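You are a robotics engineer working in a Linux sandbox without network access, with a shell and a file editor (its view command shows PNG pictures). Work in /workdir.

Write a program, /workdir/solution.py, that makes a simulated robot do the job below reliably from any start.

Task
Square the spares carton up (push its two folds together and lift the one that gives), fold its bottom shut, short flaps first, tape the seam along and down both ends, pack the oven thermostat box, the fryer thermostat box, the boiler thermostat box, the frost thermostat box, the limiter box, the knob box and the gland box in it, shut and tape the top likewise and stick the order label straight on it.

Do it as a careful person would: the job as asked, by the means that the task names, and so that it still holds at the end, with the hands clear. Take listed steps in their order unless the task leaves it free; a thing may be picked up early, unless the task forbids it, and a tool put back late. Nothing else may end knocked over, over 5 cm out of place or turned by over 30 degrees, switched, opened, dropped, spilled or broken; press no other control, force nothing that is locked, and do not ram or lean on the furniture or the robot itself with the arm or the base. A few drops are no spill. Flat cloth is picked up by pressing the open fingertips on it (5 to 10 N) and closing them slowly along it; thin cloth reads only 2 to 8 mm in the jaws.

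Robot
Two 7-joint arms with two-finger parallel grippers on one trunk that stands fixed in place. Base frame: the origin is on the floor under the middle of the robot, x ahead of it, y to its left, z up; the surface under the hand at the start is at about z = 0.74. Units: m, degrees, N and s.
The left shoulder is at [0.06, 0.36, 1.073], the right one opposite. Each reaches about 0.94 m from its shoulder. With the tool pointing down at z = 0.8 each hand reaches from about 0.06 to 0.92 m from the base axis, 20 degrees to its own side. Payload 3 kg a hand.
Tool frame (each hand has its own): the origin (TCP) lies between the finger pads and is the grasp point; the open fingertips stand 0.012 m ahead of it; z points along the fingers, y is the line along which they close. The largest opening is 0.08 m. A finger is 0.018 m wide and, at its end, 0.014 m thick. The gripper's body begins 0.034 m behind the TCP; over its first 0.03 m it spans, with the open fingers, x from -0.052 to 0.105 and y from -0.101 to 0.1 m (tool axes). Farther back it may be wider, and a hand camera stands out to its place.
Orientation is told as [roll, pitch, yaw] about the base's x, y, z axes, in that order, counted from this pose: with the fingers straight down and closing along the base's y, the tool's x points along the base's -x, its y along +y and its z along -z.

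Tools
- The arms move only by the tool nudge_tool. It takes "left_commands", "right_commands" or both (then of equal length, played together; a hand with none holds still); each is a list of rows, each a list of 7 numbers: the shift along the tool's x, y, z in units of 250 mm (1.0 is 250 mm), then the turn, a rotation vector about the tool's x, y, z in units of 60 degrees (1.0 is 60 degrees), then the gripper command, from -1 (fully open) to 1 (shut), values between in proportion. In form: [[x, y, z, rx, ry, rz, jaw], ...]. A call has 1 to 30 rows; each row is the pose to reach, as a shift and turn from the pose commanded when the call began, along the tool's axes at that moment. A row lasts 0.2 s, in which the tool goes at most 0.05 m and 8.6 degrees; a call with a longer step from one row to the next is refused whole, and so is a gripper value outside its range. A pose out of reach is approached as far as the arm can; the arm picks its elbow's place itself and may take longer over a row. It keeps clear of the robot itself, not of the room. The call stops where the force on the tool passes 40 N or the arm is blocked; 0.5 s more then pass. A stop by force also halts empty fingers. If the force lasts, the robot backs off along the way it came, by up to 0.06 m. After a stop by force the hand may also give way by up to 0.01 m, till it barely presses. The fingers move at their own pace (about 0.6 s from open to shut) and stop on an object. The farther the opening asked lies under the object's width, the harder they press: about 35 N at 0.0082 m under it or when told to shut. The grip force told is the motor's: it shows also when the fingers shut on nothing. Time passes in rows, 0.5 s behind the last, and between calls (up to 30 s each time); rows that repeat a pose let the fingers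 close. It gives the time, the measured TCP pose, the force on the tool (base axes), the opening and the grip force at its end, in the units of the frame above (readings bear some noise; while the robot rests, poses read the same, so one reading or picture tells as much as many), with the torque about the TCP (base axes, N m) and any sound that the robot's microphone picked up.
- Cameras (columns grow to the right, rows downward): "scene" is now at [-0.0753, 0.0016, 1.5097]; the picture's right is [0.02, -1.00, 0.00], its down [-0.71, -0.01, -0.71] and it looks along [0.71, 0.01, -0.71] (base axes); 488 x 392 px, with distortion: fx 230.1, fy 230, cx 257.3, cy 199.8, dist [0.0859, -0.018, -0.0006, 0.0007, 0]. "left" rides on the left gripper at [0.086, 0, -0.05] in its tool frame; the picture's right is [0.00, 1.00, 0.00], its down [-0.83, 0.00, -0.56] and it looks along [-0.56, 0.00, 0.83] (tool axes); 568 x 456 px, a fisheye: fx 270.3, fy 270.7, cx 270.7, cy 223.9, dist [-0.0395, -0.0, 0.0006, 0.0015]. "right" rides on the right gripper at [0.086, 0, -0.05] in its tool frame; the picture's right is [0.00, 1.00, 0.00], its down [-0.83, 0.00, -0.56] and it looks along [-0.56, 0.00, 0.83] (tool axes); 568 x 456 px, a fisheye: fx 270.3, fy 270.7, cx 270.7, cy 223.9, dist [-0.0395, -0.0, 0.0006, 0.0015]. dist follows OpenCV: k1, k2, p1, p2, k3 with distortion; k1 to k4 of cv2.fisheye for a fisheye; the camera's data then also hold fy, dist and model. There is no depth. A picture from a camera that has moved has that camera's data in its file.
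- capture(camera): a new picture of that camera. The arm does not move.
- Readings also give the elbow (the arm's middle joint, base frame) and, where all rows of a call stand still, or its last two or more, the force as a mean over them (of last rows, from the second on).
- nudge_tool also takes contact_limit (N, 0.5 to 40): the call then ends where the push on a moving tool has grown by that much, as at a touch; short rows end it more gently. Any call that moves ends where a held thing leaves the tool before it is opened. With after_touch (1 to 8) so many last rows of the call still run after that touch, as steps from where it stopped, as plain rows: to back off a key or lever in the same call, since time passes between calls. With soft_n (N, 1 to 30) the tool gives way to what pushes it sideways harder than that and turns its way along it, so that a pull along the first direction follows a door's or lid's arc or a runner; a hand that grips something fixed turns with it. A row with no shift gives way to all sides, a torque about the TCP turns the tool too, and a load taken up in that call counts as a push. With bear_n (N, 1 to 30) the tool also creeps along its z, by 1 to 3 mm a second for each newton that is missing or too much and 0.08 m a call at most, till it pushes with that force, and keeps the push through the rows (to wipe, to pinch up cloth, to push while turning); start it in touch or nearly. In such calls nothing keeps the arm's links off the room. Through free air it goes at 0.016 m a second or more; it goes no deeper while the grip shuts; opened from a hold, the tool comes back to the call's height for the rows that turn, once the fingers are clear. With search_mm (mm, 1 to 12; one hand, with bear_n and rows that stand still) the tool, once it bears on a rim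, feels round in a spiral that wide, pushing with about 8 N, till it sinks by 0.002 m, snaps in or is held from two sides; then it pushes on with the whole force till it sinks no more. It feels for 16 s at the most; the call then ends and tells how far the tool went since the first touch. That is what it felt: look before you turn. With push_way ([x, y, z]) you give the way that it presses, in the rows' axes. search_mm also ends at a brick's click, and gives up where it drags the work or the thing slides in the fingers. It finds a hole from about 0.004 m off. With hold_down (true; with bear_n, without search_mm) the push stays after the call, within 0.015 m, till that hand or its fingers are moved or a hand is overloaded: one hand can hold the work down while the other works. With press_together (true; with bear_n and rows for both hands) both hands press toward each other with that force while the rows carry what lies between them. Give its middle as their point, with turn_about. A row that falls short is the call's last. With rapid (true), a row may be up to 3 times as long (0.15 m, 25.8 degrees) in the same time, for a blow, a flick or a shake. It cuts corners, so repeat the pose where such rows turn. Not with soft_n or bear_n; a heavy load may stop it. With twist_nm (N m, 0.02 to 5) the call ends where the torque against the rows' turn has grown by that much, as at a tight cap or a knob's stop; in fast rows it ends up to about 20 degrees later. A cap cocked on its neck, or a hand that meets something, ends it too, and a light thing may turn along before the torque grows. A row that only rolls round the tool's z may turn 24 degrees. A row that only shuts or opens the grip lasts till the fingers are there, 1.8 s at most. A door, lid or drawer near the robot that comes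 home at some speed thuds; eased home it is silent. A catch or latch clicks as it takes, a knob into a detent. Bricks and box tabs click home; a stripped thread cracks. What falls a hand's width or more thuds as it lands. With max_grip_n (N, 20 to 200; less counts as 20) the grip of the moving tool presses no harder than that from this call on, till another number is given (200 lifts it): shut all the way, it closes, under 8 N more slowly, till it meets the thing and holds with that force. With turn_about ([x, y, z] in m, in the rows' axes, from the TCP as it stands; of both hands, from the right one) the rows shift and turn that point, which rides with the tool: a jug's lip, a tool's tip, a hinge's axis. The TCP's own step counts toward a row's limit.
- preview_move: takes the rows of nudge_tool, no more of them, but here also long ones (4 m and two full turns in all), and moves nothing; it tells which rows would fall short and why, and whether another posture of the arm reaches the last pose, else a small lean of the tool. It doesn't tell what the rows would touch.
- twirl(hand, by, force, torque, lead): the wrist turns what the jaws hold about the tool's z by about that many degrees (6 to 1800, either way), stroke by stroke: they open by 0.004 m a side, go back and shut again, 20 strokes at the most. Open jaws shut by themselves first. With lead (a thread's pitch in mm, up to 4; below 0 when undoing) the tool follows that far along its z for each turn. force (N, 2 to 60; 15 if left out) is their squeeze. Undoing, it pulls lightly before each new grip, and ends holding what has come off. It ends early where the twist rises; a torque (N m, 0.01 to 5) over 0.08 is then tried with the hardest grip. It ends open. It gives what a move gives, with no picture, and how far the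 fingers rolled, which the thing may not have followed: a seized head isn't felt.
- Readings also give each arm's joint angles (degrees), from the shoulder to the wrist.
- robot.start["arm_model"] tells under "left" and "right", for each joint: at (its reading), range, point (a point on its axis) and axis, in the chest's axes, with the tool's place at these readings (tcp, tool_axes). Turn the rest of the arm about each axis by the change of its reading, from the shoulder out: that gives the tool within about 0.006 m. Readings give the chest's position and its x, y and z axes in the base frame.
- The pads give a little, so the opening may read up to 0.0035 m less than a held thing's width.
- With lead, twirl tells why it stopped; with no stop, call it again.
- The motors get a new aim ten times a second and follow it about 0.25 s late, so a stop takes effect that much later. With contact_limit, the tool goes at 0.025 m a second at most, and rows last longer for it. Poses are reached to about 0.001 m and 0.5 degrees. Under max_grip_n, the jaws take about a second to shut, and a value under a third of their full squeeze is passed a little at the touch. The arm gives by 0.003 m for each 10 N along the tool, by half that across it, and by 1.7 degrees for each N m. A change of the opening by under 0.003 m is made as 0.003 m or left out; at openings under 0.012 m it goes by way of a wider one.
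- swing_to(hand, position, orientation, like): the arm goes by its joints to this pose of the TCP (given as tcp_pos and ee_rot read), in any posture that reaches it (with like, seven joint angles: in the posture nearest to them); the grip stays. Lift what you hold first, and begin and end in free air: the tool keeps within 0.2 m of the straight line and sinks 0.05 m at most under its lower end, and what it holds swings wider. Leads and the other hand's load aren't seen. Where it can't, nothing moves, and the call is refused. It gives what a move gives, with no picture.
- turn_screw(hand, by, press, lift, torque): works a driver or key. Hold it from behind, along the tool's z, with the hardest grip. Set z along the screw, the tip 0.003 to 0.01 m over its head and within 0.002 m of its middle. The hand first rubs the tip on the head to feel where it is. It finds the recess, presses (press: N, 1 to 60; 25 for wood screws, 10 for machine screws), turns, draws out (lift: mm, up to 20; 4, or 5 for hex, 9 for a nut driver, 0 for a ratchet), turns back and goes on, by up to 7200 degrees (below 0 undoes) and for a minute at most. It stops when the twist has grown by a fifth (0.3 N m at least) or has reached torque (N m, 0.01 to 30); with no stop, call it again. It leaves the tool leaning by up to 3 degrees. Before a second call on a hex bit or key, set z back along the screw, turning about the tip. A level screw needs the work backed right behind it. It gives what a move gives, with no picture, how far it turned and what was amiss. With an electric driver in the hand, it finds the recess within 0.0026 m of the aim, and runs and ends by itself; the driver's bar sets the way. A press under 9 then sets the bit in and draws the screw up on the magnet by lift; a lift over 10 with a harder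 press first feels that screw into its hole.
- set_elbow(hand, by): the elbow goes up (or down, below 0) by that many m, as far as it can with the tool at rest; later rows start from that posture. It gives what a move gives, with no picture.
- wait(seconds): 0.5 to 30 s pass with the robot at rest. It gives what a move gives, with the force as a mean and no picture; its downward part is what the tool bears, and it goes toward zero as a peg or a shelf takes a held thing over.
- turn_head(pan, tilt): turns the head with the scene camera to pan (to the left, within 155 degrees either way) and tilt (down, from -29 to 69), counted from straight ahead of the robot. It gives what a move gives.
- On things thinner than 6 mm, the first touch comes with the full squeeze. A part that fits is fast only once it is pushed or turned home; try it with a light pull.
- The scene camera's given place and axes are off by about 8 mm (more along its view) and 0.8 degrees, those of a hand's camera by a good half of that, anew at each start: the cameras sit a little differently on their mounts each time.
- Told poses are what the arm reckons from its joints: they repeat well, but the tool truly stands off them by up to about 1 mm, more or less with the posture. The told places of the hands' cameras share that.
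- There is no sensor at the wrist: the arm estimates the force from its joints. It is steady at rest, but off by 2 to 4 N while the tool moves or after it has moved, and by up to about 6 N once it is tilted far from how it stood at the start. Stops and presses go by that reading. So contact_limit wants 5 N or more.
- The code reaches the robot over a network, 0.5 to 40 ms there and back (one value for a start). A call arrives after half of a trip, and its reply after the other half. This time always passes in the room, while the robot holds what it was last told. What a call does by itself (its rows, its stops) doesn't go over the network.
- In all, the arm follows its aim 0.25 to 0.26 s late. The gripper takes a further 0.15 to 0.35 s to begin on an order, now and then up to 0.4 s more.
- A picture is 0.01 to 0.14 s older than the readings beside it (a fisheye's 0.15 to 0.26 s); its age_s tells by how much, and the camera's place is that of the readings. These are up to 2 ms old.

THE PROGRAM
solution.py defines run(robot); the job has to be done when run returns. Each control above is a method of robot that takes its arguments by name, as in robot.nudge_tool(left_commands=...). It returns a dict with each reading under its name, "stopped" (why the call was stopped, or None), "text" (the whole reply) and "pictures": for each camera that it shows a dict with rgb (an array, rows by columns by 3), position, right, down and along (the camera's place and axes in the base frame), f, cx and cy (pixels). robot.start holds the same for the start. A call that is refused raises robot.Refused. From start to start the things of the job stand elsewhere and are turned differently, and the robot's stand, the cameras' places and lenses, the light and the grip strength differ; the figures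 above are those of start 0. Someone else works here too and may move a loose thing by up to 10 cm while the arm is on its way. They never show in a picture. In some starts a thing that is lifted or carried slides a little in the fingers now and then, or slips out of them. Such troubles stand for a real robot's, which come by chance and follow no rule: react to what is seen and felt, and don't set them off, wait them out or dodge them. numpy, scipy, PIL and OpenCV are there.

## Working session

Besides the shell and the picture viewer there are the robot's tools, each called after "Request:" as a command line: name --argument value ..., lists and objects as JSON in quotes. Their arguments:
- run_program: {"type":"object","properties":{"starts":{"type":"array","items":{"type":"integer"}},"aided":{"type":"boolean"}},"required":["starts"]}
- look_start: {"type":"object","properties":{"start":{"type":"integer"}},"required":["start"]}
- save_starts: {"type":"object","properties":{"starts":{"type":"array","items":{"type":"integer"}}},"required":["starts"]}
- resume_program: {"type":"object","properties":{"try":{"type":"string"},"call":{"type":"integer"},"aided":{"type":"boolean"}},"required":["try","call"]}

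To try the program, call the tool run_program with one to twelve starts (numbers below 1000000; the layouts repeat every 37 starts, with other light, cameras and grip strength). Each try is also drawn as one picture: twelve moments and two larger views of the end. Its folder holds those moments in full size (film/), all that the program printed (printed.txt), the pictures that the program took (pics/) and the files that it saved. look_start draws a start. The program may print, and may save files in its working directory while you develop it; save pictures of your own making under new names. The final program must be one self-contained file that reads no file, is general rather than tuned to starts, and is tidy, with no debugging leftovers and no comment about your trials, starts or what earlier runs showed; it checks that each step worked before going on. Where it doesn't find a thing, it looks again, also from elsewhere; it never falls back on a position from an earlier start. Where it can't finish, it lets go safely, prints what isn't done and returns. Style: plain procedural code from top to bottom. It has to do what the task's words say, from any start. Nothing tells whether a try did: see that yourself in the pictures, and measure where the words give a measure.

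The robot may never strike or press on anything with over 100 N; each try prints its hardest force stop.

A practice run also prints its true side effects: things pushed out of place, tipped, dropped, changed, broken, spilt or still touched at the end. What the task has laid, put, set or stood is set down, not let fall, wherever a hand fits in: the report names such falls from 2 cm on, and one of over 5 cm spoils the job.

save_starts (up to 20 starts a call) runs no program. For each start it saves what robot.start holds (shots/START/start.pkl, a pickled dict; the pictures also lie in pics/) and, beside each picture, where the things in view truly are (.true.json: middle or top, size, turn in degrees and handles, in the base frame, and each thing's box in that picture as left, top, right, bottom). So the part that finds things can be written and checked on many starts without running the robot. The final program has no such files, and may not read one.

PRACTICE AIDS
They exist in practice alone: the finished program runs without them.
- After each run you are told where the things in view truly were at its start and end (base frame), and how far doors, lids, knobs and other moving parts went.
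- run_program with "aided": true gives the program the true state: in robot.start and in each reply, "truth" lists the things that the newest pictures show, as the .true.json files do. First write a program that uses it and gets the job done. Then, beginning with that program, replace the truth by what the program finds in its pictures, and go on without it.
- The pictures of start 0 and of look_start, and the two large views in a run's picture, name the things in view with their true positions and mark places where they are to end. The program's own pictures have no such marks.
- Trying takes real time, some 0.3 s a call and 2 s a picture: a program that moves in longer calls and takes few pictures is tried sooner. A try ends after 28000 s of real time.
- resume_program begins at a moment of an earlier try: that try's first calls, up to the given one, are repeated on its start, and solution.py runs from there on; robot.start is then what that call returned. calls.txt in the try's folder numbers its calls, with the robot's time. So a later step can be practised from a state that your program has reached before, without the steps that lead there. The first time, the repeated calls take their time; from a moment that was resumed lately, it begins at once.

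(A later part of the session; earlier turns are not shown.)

```bash
cd /workdir/dev; cat gun.py label.py steps.py aid.py main.py
```

```text
# ---------------------------------------------------------------- the tape gun

ROLLER, ROLLER_R = A(-0.182, -0.035, 0), 0.0125  # the roller's middle, from the grip, and its radius
BRACE = rot(Y, -19)  # with the hand tilted so, the handle's tail rests under the wrist and the gun cannot tip


def pried():
    """By how many degrees the gun's handle has levered the jaws apart."""
    return max(0, (opening('right') - 0.022) / 0.00033)


def gun_grip(z):
    return at(S.gun[0], z), upright(S.gun[1]) @ BRACE


def slide_gun(by):
    """Shift the gun along the table by the top of its handle."""
    place, yaw = S.gun
    go(right=(at(place, 0.83), upright(yaw)), jaws={'right': 0.05}, step=0.02)
    go(right=(at(place, 0.787), upright(yaw)), step=0.01, hold=1, options={'contact_limit': 12})
    grip('right', 0, max_grip_n=200)
    need(0.015 < opening('right') < 0.026, 'the tape gun was not in the jaws')
    shift('right', by, step=0.006, hold=1)
    grip('right', 0.06)
    shift('right', 0.04 * Z)
    S.gun, S.slid = (place + by, yaw), S.slid + by


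def take_gun():
    """Pick the gun up, after sliding it aside if the palm would meet the label feeder."""
    place, yaw = S.gun
    place, yaw = S.gun = find_on_right('tape gun', gun_in, look_down('right', place + 0.04 * way(yaw), yaw, 0.97))
    feeder, leftward = Block(S.label[0] + 0.026 * way(S.label[1]), S.label[1], (0.118, 0.12, 0.076)), way(yaw + 90)
    p, R = gun_grip(0.769)
    aside = next((d for d in np.arange(0, 0.06, 0.01) if clearance(hand_points(0.06) @ R.T + p + d * leftward, [feeder]) > 0.006), 0.06)
    print('   aside', aside)  #DEV
    over('right', at(place, 0), upright(yaw), 0.06, height=0.95)
    if aside:
        slide_gun(aside * leftward)
    go(right=gun_grip(0.815))
    go(right=gun_grip(0.769), step=0.012, hold=1, options={'contact_limit': 12})
    grip('right', 0, 4, max_grip_n=200)
    need(holds_gun(), 'the tape gun was not in the jaws')
    snap('gun gripped', 'scene'); print('   force', S.reply['right_finger_force'])  #DEV
    go(right=gun_grip(0.95), step=0.02)
    need(holds_gun(), 'the tape gun slipped out')


def holds_gun():
    return S.jaw['right'] == 0 and 0.017 < opening('right') < 0.034


def put_gun_back():
    """Lay the gun down where it was found."""
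    p, R = S.aim['right']
    high = max(p[2], S.top + 0.21)
    go(right=[(at(p, high), R), (A(max(p[0], 0.52), S.centre[1] - 0.2, high), R), gun_grip(1.0), gun_grip(0.8)])
    snap('gun back', 'scene')  #DEV
    p, R = gun_grip(0.7695)
    go(right=(p - 0.002 * way(S.gun[1]), R), step=0.005, hold=1)
    grip('right', 0.06)
    shift('right', 0.06 * Z)
    if S.slid.any():
        slide_gun(-S.slid)
    shift('right', 0.12 * Z)


def tape():
    """Run the gun up the far end, along the seam and down the near end, and cut the tape there."""
    centre, top, along = S.centre, S.top, way(near(S.yaw, 0, 180))
    end, leftward, roller = LONG + CARD, np.cross(Z, along), ROLLER.copy()
    wall, now = end + ROLLER_R, A(end + 0.03, 0.03, 3, 0)

    def gun(x, z, slope, sag):
        R = rot(leftward, -slope) @ np.column_stack([Z, along, leftward])
        return at(centre + x * along, top + z) - R @ roller, R @ BRACE @ rot(Z, -sag)

    def roll(*keys, step=0.005, sag=0.0):
        rows, S.heard = [], ''
        for key in np.column_stack([keys, np.full(len(keys), sag)]):
            count = max(np.linalg.norm(key[:2] - now[:2]) / step, abs(key[2:] - now[2:]).sum() / 5, 1)
            rows.extend(np.linspace(now, key, int(np.ceil(count)) + 1)[1:])
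            now[:] = key
        play({'right': [gun(*row) for row in rows + rows[-1:]]})
        print('  ', np.round(now[:2] * 1000), np.round(now[2:]), opening('right'), np.round(1000 * lag('right'), 1), S.heard[7:])  #DEV

    p, R = gun(*now)
    go(right=[(at(S.aim['right'][0], 1.12), S.aim['right'][1]), (p - 0.16 * leftward + 0.03 * Z, R), (p, R)])
    settle('right')
    go(left=(at(centre + 0.08 * along + 0.3 * leftward, top + 0.17), leaning(-leftward, 88)), hold=1)
    roller[:] = see_roller(look('left'))
    hold_shut()
    for press in (0.02, 0.026, 0.032):
        roll((end + 0.03, now[1], 3), (end + 0.03, -0.054, 3), step=0.02)
        roll((wall - press, -0.054, 3), step=0.003)
        roll((wall - press, -0.008, 3))
        if 'rip' in S.heard:
            break
    need('rip' in S.heard, 'the tape did not stick')
    roll((wall - press, 0.0145, 3), (end - 0.01, 0.008, 10), (end - 0.07, 0.008, 10))

    R = leaning(-leftward, 58)
    stand = touching(at(centre - 0.035 * along + 0.056 * leftward, top), R, -0.009)[0]
    shift('left', 0.04 * Z, step=0.01)
    go(left=[(at(centre - 0.115 * along + 0.17 * leftward, top + 0.1), S.aim['left'][1]), (stand + 0.05 * Z, R)], jaws={'left': 0.08})
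    go(left=(stand - 0.013 * Z, R), step=0.008, hold=1)
    roll((0.008 - end, 0.008, 10), step=0.012)
    need('rip' in S.heard, 'the tape did not run along the seam')

    roll((-end - 0.005, 0.0155, 10), (-end - 0.018, 0.0135, 10), (-end - 0.018, 0.0095, 50), (-end - 0.018, 0.001, 96), step=0.01)
    sag = pried()
    roll((-end - 0.018, -0.0065, 96), step=0.004, sag=sag)
    free = lag('right')
    for touch in np.arange(-0.001, 0.02, 0.0015) - wall:
        roll((touch, -0.0065, 96), step=0.004, sag=sag)
        if (lag('right') - free) @ along > 0.0006:
            break
    roll((touch, -0.051, 96), sag=sag)
    sag = pried()
    roll((touch - 0.001, -0.053, 62), sag=sag)
    sounds = S.heard
    for slope, deeper in ((48, 0), (44, 0), (40, 0), (37, 0), (35, 0.002), (33, 0.005), (33, 0.009)):
        roll((touch - 0.001 + deeper, now[1] - 0.0006, slope), sag=sag)
        sounds += S.heard
        if slope <= 40 and sounds.rfind('snap') > sounds.rfind('rip'):
            break
    need('snap' in sounds, 'the tape was not cut')
    roll((-end - 0.06, now[1], slope), step=0.008, sag=sag)
    roll((-end - 0.045, 0.03, 8), step=0.02)
    shift('left', 0.05 * Z, step=0.01)
    st('taped', 'bt'[S.top < 0.9])  #DEV


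# ---------------------------------------------------------------- the label

LABEL_GRIP = A(-0.052, -0.030, 0)  # where it is pinched, from its middle


def sideways(heading, dip):
    """Tool axes of a hand that points along heading, dip degrees down, and closes from above and below."""
    z, x = way(heading) * cos(dip) - Z * sin(dip), way(heading + 90)
    return np.column_stack([x, np.cross(z, x), z])


def take_label():
    """Pinch the corner that stands out from the feeder and peel the label off."""
    centre, heading = S.label = find_on_right('label', label_in, look_down('right', *S.label, 0.98))
    R, p = sideways(heading + 75, 33), at(centre, LABEL_Z + 0.005) + rot(Z, heading) @ LABEL_GRIP
    before = p - 0.04 * way(heading + 75)
    go(right=[(at(S.aim['right'][0], 1.02), S.aim['right'][1]), (at(before, 1.0), R)], jaws={'right': 0.03})
    settle('right')
    go(right=(before, R), step=0.03)
    go(right=(p, R), step=0.01, hold=1)
    lb('in')  #DEV
    grip('right', 0, 3, max_grip_n=20)
    lb('shut')  #DEV
    go(right=[(p + 0.035 * Z, R), (p + 0.105 * Z + 0.02 * way(heading), R), (p + 0.145 * Z + 0.02 * way(heading), R)], step=0.005)
    lb('up')  #DEV


def stick_label():
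    """Lay the label on the right flap, hold its far half down, let go of it and press it on all over."""
    centre, top, heading = S.centre, S.top, near(S.yaw, 0, 180)
    frame, R = rot(Z, heading), sideways(heading + 74.3, 0)

    def on_top(x, y, z):
        return at(centre, top) + frame @ A(x, y - 0.039, z)

    def pinch(z, back=0.0):
        return on_top(*LABEL_GRIP[:2], z) - back * R[:, 2], R

    go(right=[(at(S.aim['right'][0], 1.0), S.aim['right'][1]), pinch(1.0 - top, 0.12)])
    settle('right')
    go(right=pinch(0.08), step=0.03)
    lb('over'); snap('label over', 'right')  #DEV
    go(right=pinch(0.022), step=0.005, hold=1)
    lb('laid')  #DEV
    P = leaning(-frame[:, 1], 25)
    go(left=[(at(S.aim['left'][0], 1.0), S.aim['left'][1]), touching(on_top(0.025, 0.01, 0.1), P, -0.009)], jaws={'left': 0})
    settle('left')
    go(left=touching(on_top(0.025, 0.01, 0.02), P, -0.009), step=0.02)
    go(left=touching(on_top(0.025, 0.01, -0.003), P, -0.009), step=0.005, hold=1)
    lb('pressed')  #DEV
    go(right=pinch(0.028), jaws={'right': 0.02}, hold=3)
    lb('open')  #DEV
    go(right=pinch(0.03, 0.036), step=0.004)
    lb('out')  #DEV
    go(right=[pinch(0.06, 0.06), pinch(0.16, 0.16)], step=0.03)
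    shift('left', 0.03 * Z, step=0.01)
    go(left=(on_top(0.046, 0, 0.04), upright(heading)))
    for width, direction in ((0, -1), (0.04, 1)):
        go(left=[(on_top(direction * x, 0, 0.012 + z), upright(heading)) for x in np.linspace(-0.044, 0.044, 5) for z in (0.008, 0.004, 0, -0.003, -0.003, 0.008, 0.008)],
           jaws={'left': width}, step=0.024)
        lb('dabbed')  #DEV


# ---------------------------------------------------------------- the job, step by step

def find_flat_carton():
    park()
    flat = flat_carton_in(look('scene'))
    for hand in SIDE:
        if flat is None:
            flat = flat_carton_in(look_down(hand, A(0.6, 0.08 * SIDE[hand], 0)))
            park()
    need(flat is not None, 'the flat carton is not to be seen')
    return flat


def look_over():
    """Find everything, true the cameras up on the flat carton and choose the working spot."""
    flat = find_flat_carton()
    views = look('scene')
    for hand, side in SIDE.items():
        for x, y, turn, height in ((-0.05, 0.05, 0, 1.05), (0.03, 0.1, -90, 0.95), (0.04, 0.03, -180, 1.05), (-0.02, 0.27, 0, 1.12)):
            views += look_down(hand, at(flat, 0) + A(x, side * y, 0), side * turn, height)
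        park()
    S.flat = adjust_cameras(views, flat)
    chk_flat()  #DEV
    S.gun, S.label = find_on_right('tape gun', gun_in, views[-1:]), find_on_right('label', label_in, views[-1:])
    S.spot = A(0.635, max(-0.01, S.gun[0][1] + 0.31), 0)


def square_carton():
    if S.top is None:
        seen = find_flat_carton()
        if np.linalg.norm(seen[:2] - S.flat[:2]) > 0.004 or abs(seen[2] - S.flat[2]) > 1.5:
            S.flat = fit(look_down('left', at(seen, 0) - 0.05 * X, 0, 1.05), flat_carton, seen, A(0.02, 0.02, 5)).values
            chk_flat()  #DEV
        find_boxes(list(BOXES))
        clear_away()
        park()
        square_up()
        S.centre, S.yaw, S.top = S.spot, 90, BOTTOM_UP
    _, seen = find_carton(skew=15)
    need(abs(seen[3]) < 25 and abs(near(S.yaw, 90, 180) - 90) < 20, 'the carton is not square')


def fold_flaps():
    """Short flaps first; each long flap is then creased over them, and keeps them down."""
    if S.top == BOTTOM_UP and not short_flaps_down(find_carton(skew=15)[0]):
        crease_shorts()
    for _ in range(6):
        views, seen = bring_to(90)
        down = short_flaps_down(views)
        angles = [long_flap_angle(views, seen, far) for far in (False, True)]
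        chk_flaps(angles)  #DEV
        if min(angles) > 30 and down:
            return
        need(down or max(angles) < 25, 'a short flap is not under the long ones')
        crease_long(angles[0] > 30, 70 if down else 40 if S.top == BOTTOM_UP and not _ else 0)
    raise Trouble('the flaps do not stay folded')


def tape_seam():
    bring_to(0)
    attempt(take_gun)
    try:
        tape()
    finally:
        if holds_gun():
            put_gun_back()
    need(seam_is_taped(find_carton()[0]), 'the seam is not covered')


def turn_over():
    if S.top == BOTTOM_UP:
        bring_to(0)
        flip()
    bring_to(0)
    splay()


def pack_boxes():
    """The four thermostats go on the floor in two rows, each small box on a pile that leaves it room."""
    bring_to(90)
    find_boxes(list(S.boxes))
    slots, floor = [(1, 30), (-1, 30), (1, 0), (-1, 0)], TABLE + 2 * CARD
    for name in [name for name in BOXES if name in S.boxes]:
        if len(S.piles) < 4:
            S.piles.append(pack(name, *slots[len(S.piles)], floor))
        else:
            slot = min((0, 3, 2, 1), key=lambda slot: max(0.09, S.piles[slot] + S.boxes[name].size[2]))
            S.piles[slot] += pack(name, *slots[slot], floor + S.piles[slot])


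def put_label_on():
    bring_to(0)
    take_label()
    stick_label()
    find_carton()
    area = np.repeat(S.centre[:2], 2) + A(-0.1, 0.1, -0.1, 0.1)
    label = label_in(look_down('left', S.centre - 0.04 * X, 0, 1.05), S.top, area)
    park()
    need(label, 'the label is not on the carton')
    askew = near(label[1] - S.yaw, 0, 180)
    print(f'The label lies {askew:.1f} degrees off the seam.')


def withdraw():
    """Take both hands away from whatever they touch, and open them."""
    for hand in SIDE:
        with suppress(Trouble):
            if S.jaw[hand] == 0 and opening(hand) > 0.01:
                grip(hand, 0.08, max_grip_n=200)
            shift(hand, -0.03 * S.aim[hand][1][:, 2], step=0.01)
            go(**{hand: (at(S.aim[hand][0], max(S.aim[hand][0][2], ABOVE)), S.aim[hand][1])}, step=0.02)


def attempt(step, tries=3):
    """Run a step; when it fails, withdraw and begin it again."""
    for left in reversed(range(tries)):
        try:
            return step()
        except (Trouble, S.robot.Refused) as trouble:
            print(f'{step.__name__}: {trouble}')
            dev_trouble(trouble)  #DEV
            withdraw()
            need(left, str(trouble))


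STEPS = (('find the things', look_over), ('square the carton up', square_carton), ('fold the bottom shut', fold_flaps),
         ('tape the bottom', tape_seam), ('turn the carton over', turn_over), ('pack the boxes', pack_boxes),
         ('fold the top shut', fold_flaps), ('tape the top', tape_seam), ('stick the label on', put_label_on))


def run(robot):
    begin(robot)
    for index, (_, step) in enumerate(STEPS):
        if not dev_stage(index): continue  #DEV
        try:
            attempt(step)
        except Trouble:
            print('Not done: ' + '; '.join(what for what, _ in STEPS[index:]) + '.')
            return
    print('The carton is packed, taped and labelled.')


import pickle, traceback
OUT = open('log.txt', 'w')
_print = print
def print(*a):
    _print(*a, file=OUT, flush=True)
    if a and not str(a[0]).startswith((' ', '=')): _print(*a)
LOG, TRUE, TAG, QUIET, LOUD = [], {}, [""], True, ("end", "taped", "flipped", "done", "turned")
def aided(): return 'truth' in S.robot.start
def record(camera, reply):
    import sys
    t = reply.get('truth') or []
    if isinstance(t, dict): t = t.get('things', t)
    if getattr(S, 'stamp', None) != round(S.reply['clock'], 1): TRUE.clear(); S.stamp = round(S.reply['clock'], 1)
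    TRUE.update({x['name']: x for x in t}); f = sys._getframe(2)
    while f.f_code.co_name in ('look', 'look_down', '<listcomp>'): f = f.f_back
    LOG.append({'cam': camera, 'tag': TAG[0] or f.f_code.co_name, 'pic': reply['pictures'][camera], 'truth': t, 'pose': {h: pose(h) for h in SIDE}, 'open': {h: opening(h) for h in SIDE}, 'state': state(), 'call': S.robot.n}); TAG[0] = ''
def picture(camera, tag): TAG[0] = tag; record(camera, S.robot.capture(camera=camera))
def dump(): pickle.dump(LOG, open('log.pkl', 'wb'))
def mm(v): return '[' + ' '.join(f'{1000 * x:.0f}' for x in v) + ']'
def qq(): return 'qL' + str(np.round(S.reply['left_joint angles']).astype(int)).replace('  ', ' ') + ' qR' + str(np.round(S.reply['right_joint angles']).astype(int)).replace('  ', ' ')
def angles():
    a = {''.join(w[0] for w in n[14:].split()): t['now'] for n, t in TRUE.items() if n.startswith('spares carton') and 'now' in t}
    a['th'] = a.get('lw') or a.get('rw') or 180 - a.get('bw', 180)
    return a
def st(tag, which=''):
    if QUIET and tag not in LOUD: return
    TRUE.clear(); picture('scene', tag)
    g = lambda v: '[' + ' '.join(f'{x:.0f}' for x in v) + ']'
    a = angles(); c = TRUE.get('spares carton inside', {}); f = TRUE.get('spares carton', {})
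    print('  ', tag, 'F', g(S.reply['left_ft_force']), g(S.reply['right_ft_force']), 'lag', mm(lag('left')), mm(lag('right')), f"th={a['th']:.0f}",
          ' '.join(f'{k}={a[k]:.0f}' for k in ([n + which + 'f' for n in 'lrfb'] if which else []) if k in a), mm(c.get('top', f.get('centre', []))), c.get('yaw', f.get('yaw')))
def true_carton():
    th = angles()['th'] or 90
    if 'spares carton inside' in TRUE:
        c = TRUE['spares carton inside']; up = 1 if c['top'][2] > 0.85 else -1; u = way(c['yaw']); n = up * np.cross(Z, u)
        return at(A(*c['top']) - 0.085 * n + 0.085 * (cos(th) * u + sin(th) * n), 0), c['yaw'], th
    c = TRUE['spares carton']; up = 1 if c['centre'][2] > 0.84 else -1; u = way(c['yaw']); n = up * np.cross(Z, u)
    return at(A(*c['centre']) + 0.002 * n + 0.085 * (cos(th) * u + sin(th) * n), 0), c['yaw'], th
def chk_carton(f):
    out = f'   carton {mm(S.centre[:2] - S.spot[:2])} {near(S.yaw, 45, 180):.1f} sk{f.values[3]:.0f} {f.share:.2f}'
    if 'spares carton inside' in TRUE or 'spares carton' in TRUE:
        c, yaw, th = true_carton(); out += f' err {mm(S.centre[:2] - c[:2])} {near(S.yaw - yaw, 0, 180):.1f}'
    print(out)
def chk_flat():
    c = TRUE.get('spares carton inside'); out = f'   flat {mm(S.flat[:2])} {S.flat[2]:.1f}'
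    if c: u = way(c['yaw']); out += f" err {mm(S.flat[:2] - (A(*c['top']) + 0.045 * np.cross(Z, u) + 0.085 * u)[:2])} {S.flat[2] - c['yaw']:.1f}"
    print(out)
def chk_flaps(an):
    a = angles(); print('   flaps', np.round(an), {k: round(v) for k, v in a.items() if k[1:] == 'bt'[S.top < 0.9] + 'f'})
def chk_box(name, share, b, tol):
    t = TRUE.get(name + ' box')
    if b is None: print('   BOX', name, 'none'); return
    d, a = (b.centre[:2] - t['centre'][:2], near(b.yaw - t['yaw'], 0, 90 if name == 'knob' else 180)) if t else (np.zeros(2), 0)
    if share < 0.7 or np.abs(d).max() > tol or abs(a) > 3 or b.size != BOXES[name][1:]: print('   BOX', name, f'{share:.2f}', mm(b.centre[:2]), 'err', mm(d), f'{a:.0f}', b.size != BOXES[name][1:], t and t['tilt'], len(LOG) - 1)
def chk_gun(f):
    t = TRUE.get('red tape gun'); print('   gun', mm(f.values[:2]), f'{f.values[2]:.1f} {f.share:.2f}', t and ('err ' + mm(f.values[:2] - (A(*t['centre']) + rot(Z, t['yaw']) @ A(-0.042, -0.017, 0))[:2]) + f" {f.values[2] - t['yaw']:.1f}"))
def chk_label(f):
    t = TRUE.get('order label'); print('   label', mm(f.values[:2]), f'{f.values[2]:.1f} {f.share:.2f}', t and ('err ' + mm(f.values[:2] - t['centre'][:2]) + f" {near(f.values[2] - t['yaw'] - 90, 0, 180):.1f}"))
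def snap(tag, cam):
    if not aided(): return
    TRUE.clear(); picture(cam, tag); gun_truth(tag)
def gun_truth(tag):
    t = TRUE.get('red tape gun'); p, R = pose('right')
    if t and tag.startswith('gun'): print('  ', tag, mm(BRACE @ R.T @ (t['centre'] - p)), t['yaw'], t['tilt'], opening('right'))
def show_boxes():
    if len(S.boxes) in (0, 3):
        TRUE.clear(); picture('left', 'inside')
        print('  ', ' '.join(f"{k[:3]}{mm(t['centre'] - S.centre)}{near(t['yaw'], 90, 180):.0f}/{t['tilt']}" for k, t in TRUE.items() if k.endswith(' box') and np.linalg.norm(at(t['centre'], 0) - S.centre) < 0.14))
def held(): pass
def lb(tag): pass
def see_roller(views):
    gun_truth('gun start'); return ROLLER
class Count:
    def __init__(s, robot, n): s.r, s.n = robot, n
    def __getattr__(s, k):
        v = getattr(s.r, k)
        if k in ('start', 'Refused'): return v
        def f(**a):
            out = v(**a); s.n += 1; return out
        return f
KEYS = ('mounts', 'flat', 'spot', 'centre', 'yaw', 'top', 'gun', 'label', 'boxes', 'piles', 'slid')
def state():
    import copy
    d = {k: copy.deepcopy(getattr(S, k)) for k in KEYS}; d['boxes'] = {k: tuple(b) for k, b in d['boxes'].items()}; return d
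STAGES = {}
def dev_stage(index):
    if index == FROM and STATE:
        for k, v in pickle.loads(STATE).items(): setattr(S, k, v)
        S.boxes = {k: Block(*b) for k, b in S.boxes.items()}
    if FROM <= index <= UNTIL:
        print('==', index, STEPS[index][0], 'call', S.robot.n, 't', round(S.reply['clock'])); STAGES[index] = S.robot.n, pickle.dumps(state()); pickle.dump(STAGES, open('stages.pkl', 'wb'))
    return FROM <= index < UNTIL
def dev_trouble(e):
    print('   TROUBLE call', S.robot.n, 't', round(S.reply['clock']), [f'{f.name}:{f.lineno}' for f in traceback.extract_tb(e.__traceback__)][1:-2], qq()); picture('scene', 'trouble')
    S.troubles = getattr(S, 'troubles', 0) + 1
    if S.troubles > PATIENCE: raise SystemExit


_run = run
def run(robot):
    try: _run(Count(robot, CALL))
    except SystemExit: pass
    finally: dump()
```

```bash
cd /workdir/dev; cat vision.py see.py
```

```text
# ---------------------------------------------------------------- seeing

PAINTS = {'red': (-15, 12, 0.42), 'orange': (14, 28, 0.7), 'yellow': (38, 60, 0.68),  # hue from, to; least saturation
          'green': (118, 155, 0.48), 'blue': (205, 238, 0.45), 'purple': (250, 305, 0.32)}
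COLOURS = {'card': (10, 48, 0.36), 'tape': (15, 40, 0.68), **PAINTS}
Prism = namedtuple('Prism', 'colour corners edges')  # corners: one end face, then the other; edges: those to use, or None for all
Fit = namedtuple('Fit', 'values share')  # share: how much of the outline was seen where it should be


def view_of(camera, picture):
    rgb = cv2.GaussianBlur(picture['rgb'].astype(np.float32) / 255, (0, 0), 0.6)
    return SimpleNamespace(camera=camera, lens=picture, rgb=rgb, hsv=cv2.cvtColor(rgb, cv2.COLOR_RGB2HSV), masks={})


def look(*cameras):
    replies = [S.robot.capture(camera=camera) for camera in cameras]
    for camera, reply in zip(cameras, replies): record(camera, reply)  #DEV
    return [view_of(camera, reply['pictures'][camera]) for camera, reply in zip(cameras, replies)]


def look_down(hand, p, yaw=0, height=1.14):
    """The view of an upright hand from above p."""
    over(hand, p, upright(yaw), 0.08, height=height)
    grip(hand, 0.08, 1)
    return look(hand)


def placed(view, mounts=None):
    """The camera's place and axes, corrected for how it sits on its mount."""
    mount = (mounts or S.mounts).get(view.camera, np.zeros(6))
    axes = np.column_stack([view.lens[key] for key in ('right', 'down', 'along')])
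    return view.lens['position'] + axes @ mount[:3], axes @ cv2.Rodrigues(mount[3:])[0]


def project(view, points, mounts=None):
    (eye, axes), lens = placed(view, mounts), view.lens
    q, k = (points - eye) @ axes, lens['dist']
    if lens['model'] == 'fisheye':
        off = np.hypot(q[..., 0], q[..., 1]) + 1e-9
        t = np.arctan2(off, q[..., 2])
        xy = q[..., :2] * (t * np.polyval([*k[3::-1], 1], t * t) / off)[..., None]
    else:
        a, b = np.moveaxis(np.clip(q[..., :2] / np.maximum(q[..., 2:], 1e-3), -1.4, 1.4), -1, 0)
        r = a * a + b * b
        s = np.polyval([k[4], k[1], k[0], 1], r)
        xy = np.stack([a * s + 2 * k[2] * a * b + k[3] * (r + 2 * a * a), b * s + 2 * k[3] * a * b + k[2] * (r + 2 * b * b)], -1)
    return xy * A(lens['f'], lens['fy']) + A(lens['cx'], lens['cy'])


def in_sight(view, uv):
    """Which pixels lie in the picture and, for a hand's camera, within its round and clear of the palm."""
    rows, columns = view.rgb.shape[:2]
    inside = (uv > 3).all(-1) & (uv < (columns - 4, rows - 4)).all(-1)
    if view.camera == 'scene':
        return inside
    return inside & (np.linalg.norm(uv - (view.lens['cx'], view.lens['cy']), axis=-1) < 0.99 * view.lens['f']) & (uv[..., 1] < 0.82 * rows)


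def sample(image, uv):
    return cv2.remap(image, uv.astype(np.float32), None, cv2.INTER_LINEAR)


def mask(view, colour):
    """How well each pixel matches a colour, from 0 to 1; white counts in doublings of brightness. A label counts with the paint round it."""
    if colour == 'white' and colour not in view.masks:
        view.masks[colour] = np.log2(view.rgb.min(2) + 0.04)
    elif colour not in view.masks:
        (low, high, pale), (hue, saturation, value) = COLOURS[colour], np.moveaxis(view.hsv, -1, 0)
        margins = [((high - low) / 2 - np.abs(near(hue - (low + high) / 2, 0))) / 6, (saturation - pale) / 0.1, (value - 0.06) / 0.03]
        match = view.masks[colour] = np.clip(0.5 + np.min(margins, axis=0), 0, 1).astype(np.float32)
        if colour in PAINTS:
            blobs = cv2.morphologyEx(np.uint8(match > 0.5), cv2.MORPH_CLOSE, np.ones((3, 3)))
            for contour in cv2.findContours(blobs, cv2.RETR_EXTERNAL, cv2.CHAIN_APPROX_SIMPLE)[0]:
                cv2.fillPoly(match, [cv2.convexHull(contour)], 1)
    return view.masks[colour]


def block(centre, yaw, size, z=TABLE):
    """The corners of a block that stands at height z."""
    foot = at(centre, z) + (A((1, -1, 0), (1, 1, 0), (-1, 1, 0), (-1, -1, 0)) * size / 2) @ rot(Z, yaw).T
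    return np.vstack([foot, foot + size[2] * Z])


def outline(view, corners):
    """The edges of a prism that bound it in the picture, as pairs of corner numbers."""
    count, eye, middle = len(corners) // 2, placed(view)[0], corners.mean(0)
    ring, axis = np.arange(count), corners[count] - corners[0]
    normals = np.cross(corners[(ring + 1) % count] - corners[ring], axis)
    normals *= np.sign(((corners[ring] - middle) * normals).sum(1))[:, None]
    front = ((eye - corners[ring]) * normals).sum(1) > 0
    ends = (eye - corners[0]) @ axis < 0, (eye - corners[count]) @ axis > 0
    return ([(i + end * count, (i + 1) % count + end * count) for end in (0, 1) for i in ring if front[i] != ends[end]]
            + [(i, i + count) for i in ring if front[i] != front[i - 1]])


def edge_marks(view, prism, radius):
    """Points of a prism's outline (as weights of its corners), the outward normals, and where along them the picture has that edge."""
    uv, weights = project(view, prism.corners), []
    for i, j in outline(view, prism.corners):
        if prism.edges is None or (i, j) in prism.edges:
            count = int(np.clip(np.linalg.norm(uv[i] - uv[j]) / 4, 1, 30))
            for t in 0.05 + 0.9 * (np.arange(count) + 0.5) / count:
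                weights.append([(1 - s) * np.eye(len(uv))[i] + s * np.eye(len(uv))[j] for s in (t, t + 0.01)])
    weights = np.reshape(weights, (-1, 2, len(uv)))
    weights = weights[in_sight(view, project(view, weights[:, 0] @ prism.corners))]
    if not len(weights):
        return weights[:, 0], np.zeros((0, 2)), np.zeros(0), 0
    here, ahead = np.moveaxis(project(view, weights @ prism.corners), 1, 0)
    normals = (ahead - here)[:, ::-1] * (1, -1)
    inward = project(view, 0.99 * weights[:, 0] @ prism.corners + 0.01 * prism.corners.mean(0)) - here
    normals *= (-np.sign((normals * inward).sum(1)) / (np.linalg.norm(normals, axis=1) + 1e-9))[:, None]
    offsets = np.arange(-radius - 3, radius + 3.1, 0.5)
    line = here[:, None] + offsets[:, None] * normals[:, None]
    drop = correlate1d(sample(mask(view, prism.colour), line), [1, 1, 1, 1, 1, 0, 0, 0, -1, -1, -1, -1, -1], axis=1) / 5
    best = np.argmax(np.where(np.abs(offsets) <= radius, drop - 0.15 * np.abs(offsets) / radius, -1), axis=1)
    steep = np.square(np.gradient(sample(view.rgb, line), axis=1)).sum(2) ** 2 * (np.abs(offsets - offsets[best][:, None]) <= 2) + 1e-20
    spots = (here * normals).sum(1) + steep @ offsets / steep.sum(1)
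    found = drop[np.arange(len(best)), best] > 0.35
    return weights[found, 0], normals[found], spots[found], len(found)


def fit(views, model, start, spread, reach=0.02, mounts=lambda values: {}):
    """Adjust a model's values, from start and by about spread, until its outline lies on edges found within reach of it."""
    values = np.array(start, float)
    scales = [view.lens['f'] / np.linalg.norm(model(values)[0].corners.mean(0) - view.lens['position']) for view in views]

    def misses(values):
        prisms = model(values)
        return np.concatenate([((project(view, weights @ prisms[k].corners, mounts(values)) * normals).sum(1) - spots) / radius
                               for view, k, radius, weights, normals, spots, _ in marks])

    for within in (reach, reach / 2, reach / 4, 0.002):
        S.mounts.update(mounts(values))
        radii = [max(3, round(within * scale)) for scale in scales]
        marks = [(view, k, radius, *edge_marks(view, prism, radius)) for view, radius in zip(views, radii) for k, prism in enumerate(model(values))]
        for strict in (1.5, 3, 4):
            miss = misses(values)
            slopes = np.column_stack([misses(values + 1e-3 * step) - miss for step in np.diag(spread)]) / 1e-3
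            trust = 9 / (1 + (strict * miss) ** 2)
            values = values - spread * np.linalg.solve(slopes.T * trust @ slopes + np.eye(len(values)), slopes.T @ (trust * miss) + (values - start) / spread)
    S.mounts.update(mounts(values))
    return Fit(values, (np.abs(misses(values)) < 0.5).sum() / max(12, sum(mark[-1] for mark in marks)))


def best_fit(views, model, starts, spread, reach=0.02, enough=1):
    """The best of the fits from several starts, or the first that is good enough."""
    best = Fit(None, -1)
    for start in starts:
        best = max(best, fit(views, model, start, spread, reach), key=lambda found: found.share)
        if best.share > enough:
            break
    return best


def patches(views, colour, z, size, area, count=3):
    """The middles of the patches of about this size that stand out most in a colour, at height z in an area (x from, to, y from, to)."""
    x, y = np.meshgrid(np.arange(*area[:2], 0.004), np.arange(*area[2:], 0.004))
    points, match, found = np.stack([x, y, np.full_like(x, z)], -1), 0, []
    for view in views:
        uv = project(view, points)
        seen = in_sight(view, uv).astype(np.float32)
        if colour == 'white':
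            seen *= np.max([sample(mask(view, paint), uv) for paint in PAINTS], axis=0) < 0.5
        inner, outer = (cv2.GaussianBlur(seen * sample(mask(view, colour), uv), (0, 0), sigma) / (cv2.GaussianBlur(seen, (0, 0), sigma) + 1e-6)
                        for sigma in (size / 0.016, size / 0.006))
        match = match + (inner - outer) * cv2.GaussianBlur(seen, (0, 0), size / 0.016)
    while len(found) < count and match.max() > 0.06:
        found.append(at(points.reshape(-1, 3)[match.argmax()], 0))
        match[np.hypot(x - found[-1][0], y - found[-1][1]) < size] = 0
    return found


# ---------------------------------------------------------------- finding the things

def flat_carton(v):
    """The outer edges of the flat carton's upper flaps; the short ones slope down to the left fold."""
    prisms = []
    for side, rim in ((1, [(1, 2), (5, 6)]), (-1, [(3, 0), (7, 4)])):
        long, short = (block(at(v, 0) + rot(Z, v[2]) @ A(along, side * (0.051 + depth / 2), 0), v[2], A(length, depth, CARD), TABLE + 0.01)
                       for along, length, depth in ((0.085, 0.233, 0.085), (-0.12, 0.163, 0.0825)))
        prisms += [Prism('card', long, rim + [(0, 1), (4, 5)]), Prism('card', short - 0.006 * np.outer([0, 0, 1, 1] * 2, Z), [(2, 3), (6, 7)])]
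    return prisms


def flat_carton_in(views):
    """The middle and turn of the flat carton, or None."""
    starts = [(*p[:2], yaw) for p in patches(views, 'card', TABLE + 0.01, 0.3, (0.4, 0.92, -0.45, 0.5), 2) for yaw in range(-170, 0, 20)]
    found = best_fit(views, flat_carton, starts, A(0.05, 0.05, 20), 0.05, 0.9)
    return A(*found.values[:2], near(found.values[2], -90, 180)) if found.share > 0.6 else None


def adjust_cameras(views, flat):
    """Work out from several views of the flat carton how the cameras sit on their mounts, and where it truly lies."""
    cameras = sorted({view.camera for view in views})
    spread = np.r_[0.02, 0.02, 3, np.ravel([A(0.003, 0.003, 0.005, 0.005, 0.005, 0.005) * (2 if camera == 'scene' else 1) for camera in cameras])]
    found = fit(views, flat_carton, np.r_[flat, np.zeros(6 * len(cameras))], spread, 0.035, lambda v: dict(zip(cameras, v[3:].reshape(-1, 6))))
    print('   cameras', round(found.share, 2), *[mm(m) for m in S.mounts.values()])  #DEV
    if found.share < 0.8:
        S.mounts.clear()
        raise Trouble('the views of the flat carton do not agree')
    return found.values[:3]


def standing_carton(v):
    """The upright edges of the walls and the edges that rest on the table, for a place, a turn and a skew."""
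    def ring(long, wide, z):
        return at(v, z) + A((1, -1), (1, 1), (-1, 1), (-1, -1)) @ A((LONG + long) * way(v[2]), (WIDE + wide) * way(v[2] + 90 + v[3]))

    return [Prism('card', np.vstack([ring(0.0023, 0.0023, z) for z in (S.top - 0.1, S.top - 0.008)]), [(i, i + 4) for i in range(4)]),
            Prism('card', np.vstack([ring(0.0012, 0.003, z) for z in (TABLE + 0.002, S.top)]), [(i, (i + 1) % 4) for i in range(4)])]


def see_carton(views, skew=3):
    """Note where the standing carton is in these views; gives its place, turn and skew as they appear, or None."""
    offsets = sorted(product(np.arange(-0.12, 0.13, 0.04), repeat=2), key=lambda offset: np.hypot(*offset))
    starts = [(*(S.centre[:2] + offset), S.yaw + turn, 0) for offset in offsets for turn in (0, 90, 25, -25, 65, -65)]
    found = best_fit(views, standing_carton, starts, A(0.03, 0.03, 15, skew), 0.03, 0.72)
    if found.share > 0.6:
        S.centre, S.yaw = at(found.values, 0), found.values[2] + found.values[3] * (skew < 5 and abs(sin(found.values[2])) > 0.7)
        chk_carton(found)  #DEV
        return found.values


def find_carton(skew=3):
    """Stand back and look at the carton from both sides."""
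    for aside in (0, 0.08, -0.08):
        stand_back(aside * X)
        views = look('left', 'right')
        seen = see_carton(views, skew)
        if seen is not None:
            return views, seen
    raise Trouble('the carton is not standing where it should')


def long_flap_angle(views, seen, far):
    """How far the long flap that is away from the robot, or toward it, is folded in."""
    along, inn = way(seen[2]), way(near(seen[2] + 90 + seen[3], 180 * far, 180))

    def flap(v):
        out, face = inn * sin(v[0]) + Z * cos(v[0]), Z * sin(v[0]) - inn * cos(v[0])
        end = at(seen, S.top - CARD) - WIDE * inn + A(0 * out, FLAP * out, FLAP * out + CARD * face, CARD * face)
        return [Prism('card', np.vstack([end - (LONG - 0.003) * along, end + (LONG - 0.003) * along]), [(0, 1), (2, 3), (4, 5), (6, 7), (1, 5), (2, 6)])]

    return best_fit(views, flap, [[angle] for angle in range(-15, 65, 6)], A(10), 0.008).values[0]


def short_flaps_down(views):
    """Whether each side view has an edge where its short flap ends when it lies level."""
    steps = []
    for view in views:
        inn = inward(view.camera, way(S.yaw))
        strip = np.linspace(-0.015, 0.015, 9)[:, None, None] * np.cross(Z, inn) + np.arange(-0.03, 0.02, 0.002)[:, None] * inn
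        colours = np.log(sample(view.rgb, project(view, at(S.centre, S.top - 0.002) + (FLAP - LONG) * inn + strip)) + 0.04)
        steps.append(np.median(np.abs(colours[:, 6:] - colours[:, :-6]).max(axis=(1, 2))))
    print('   shorts', np.round(steps, 2))  #DEV
    return min(steps) > 0.4


def seam_is_taped(views):
    """Whether the seam is covered from end to end by something of a deeper colour than the flaps beside it."""
    along = way(S.yaw)
    points = at(S.centre, S.top) + np.linspace(-0.11, 0.11, 23)[:, None] * along + A(-0.055, -0.01, 0.01, 0.055)[:, None, None] * np.cross(Z, along)
    depths = [sample(view.hsv[..., 1], project(view, points)) for view in views]
    covered = np.any([depth[1:3].min(0) > np.median(depth[::3]) + 0.08 for depth in depths], axis=0)
    print('   seam', covered.mean(), [np.round([d[1:3].min(), np.median(d[1:3]), np.median(d[::3])], 2) for d in depths])  #DEV
    return covered.mean() > 0.85


def box_model(name, size, depth=1.0):
    """A box's outline down to a share of its height, for its sides may be too dark to show its colour."""
    return lambda v: [Prism(BOXES[name][0], block(v, v[2], A(1, 1, depth) * size, TABLE + (1 - depth) * size[2]), None)]


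def box_in(views, name, area):
    """The box that fits the views best within an area, lying on whichever face, and how well it does."""
    colour, a, b, c = BOXES[name]
    best, places, last = (0, None), patches(views, colour, TABLE + 0.035, 0.06, area), S.boxes.get(name)
    plain = ([(*last.centre[:2], last.yaw)] if last else []) + [(*place[:2], yaw) for place in places for yaw in range(0, 180, 30)]
    shaken = [(*(place + 0.015 * way(aside))[:2], yaw) for place in places[:2] for aside in range(0, 360, 90) for yaw in range(15, 180, 30)]
    for starts, (size, doubt), depth in product((plain, shaken), (((a, b, c), 0), ((c, b, a), 0.15), ((c, a, b), 0.15)), (1, 0.01)):
        if best[0] < (0.93 if starts is plain else 0.8) - doubt:
            found = best_fit(views, box_model(name, size, depth), starts, A(0.02, 0.02, 40), 0.014, 0.93)
            if found.share - doubt > best[0]:
                best = found.share - doubt, Block(at(found.values, 0), found.values[2], size)
    return best


def find_boxes(names):
    """Look down on the left part of the table, from one place after another, until these boxes have been seen well."""
    best = dict.fromkeys(names, (0.5, None))
    for tried, (x, y, yaw) in enumerate(((0.6, 0.32, 0), (0.72, 0.3, -60), (0.55, 0.16, 0), (0.62, 0.5, -100))):
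        unsure = [name for name in names if best[name][0] < (0.8 if tried < 2 else 0.62)]
        views = look_down('left', A(x, y, 0), yaw) if unsure else []
        for name in unsure:
            best[name] = max(best[name], box_in(views, name, (0.44, 0.97, -0.2, 0.64)), key=lambda found: found[0])
            chk_box(name, *best[name], 0.005)  #DEV
    for name, (_, box) in best.items():
        need(box, f'the {name} box is not to be seen')
        S.boxes[name] = box


def lying_gun(v):
    """The red hub and handle of the tape gun, for the place of its grip and its turn."""
    hub, handle = (at(v, 0) + rot(Z, v[2]) @ offset for offset in (A(0.0775, 0.0263, 0.794), A(-0.045, 0, 0)))
    ring = hub + 0.037 * np.array([way(angle) for angle in range(0, 360, 15)])
    return [Prism('red', np.vstack([ring - 0.003 * Z, ring]), None),
            Prism('red', block(handle, v[2], A(0.13, 0.021, 0.022), 0.76), [(1, 2), (2, 3), (3, 0), (5, 6), (6, 7), (7, 4)])]


def gun_in(views):
    """The place of the gun's grip and its turn, or None."""
    hubs = patches(views, 'red', 0.794, 0.08, (0.44, 0.97, -0.62, 0))
    starts = [(*(hub - 0.082 * way(yaw + 19))[:2], yaw) for hub in hubs for yaw in (0, 12, -12, 24, -24, 36, -36, 48, -48)]
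    found = best_fit(views, lying_gun, starts, A(0.02, 0.02, 15), 0.015, 0.95)
    if found.share > 0.8:
        chk_gun(found)  #DEV
        return at(found.values, 0), found.values[2]


def label_in(views, z=LABEL_Z, area=(0.45, 0.9, -0.7, -0.22)):
    """The middle of the label and the way its long side runs, or None."""
    starts = [(*p[:2], heading) for p in patches(views, 'white', z, 0.09, area) for heading in (0, 25, -25, 50, -50, 75, -75)]
    found = best_fit(views, lambda v: [Prism('white', block(v, v[2], A(0.114, 0.076, 0.0002), z), None)], starts, A(0.02, 0.02, 30), 0.02, 0.95)
    if found.share > 0.7:
        chk_label(found)  #DEV
        return at(found.values, 0), near(found.values[2], 0, 180)


def find_on_right(what, thing_in, views):
    """Find a thing in these views, or else by looking down on the right part of the table from other places."""
    found = thing_in(views)
    for x, y, yaw in ((0.6, -0.36, 0), (0.68, -0.25, -30), (0.55, -0.5, 20)):
        found = found or thing_in(look_down('right', A(x, y, 0), yaw))
    need(found, f'the {what} is not to be seen')
    return found
```

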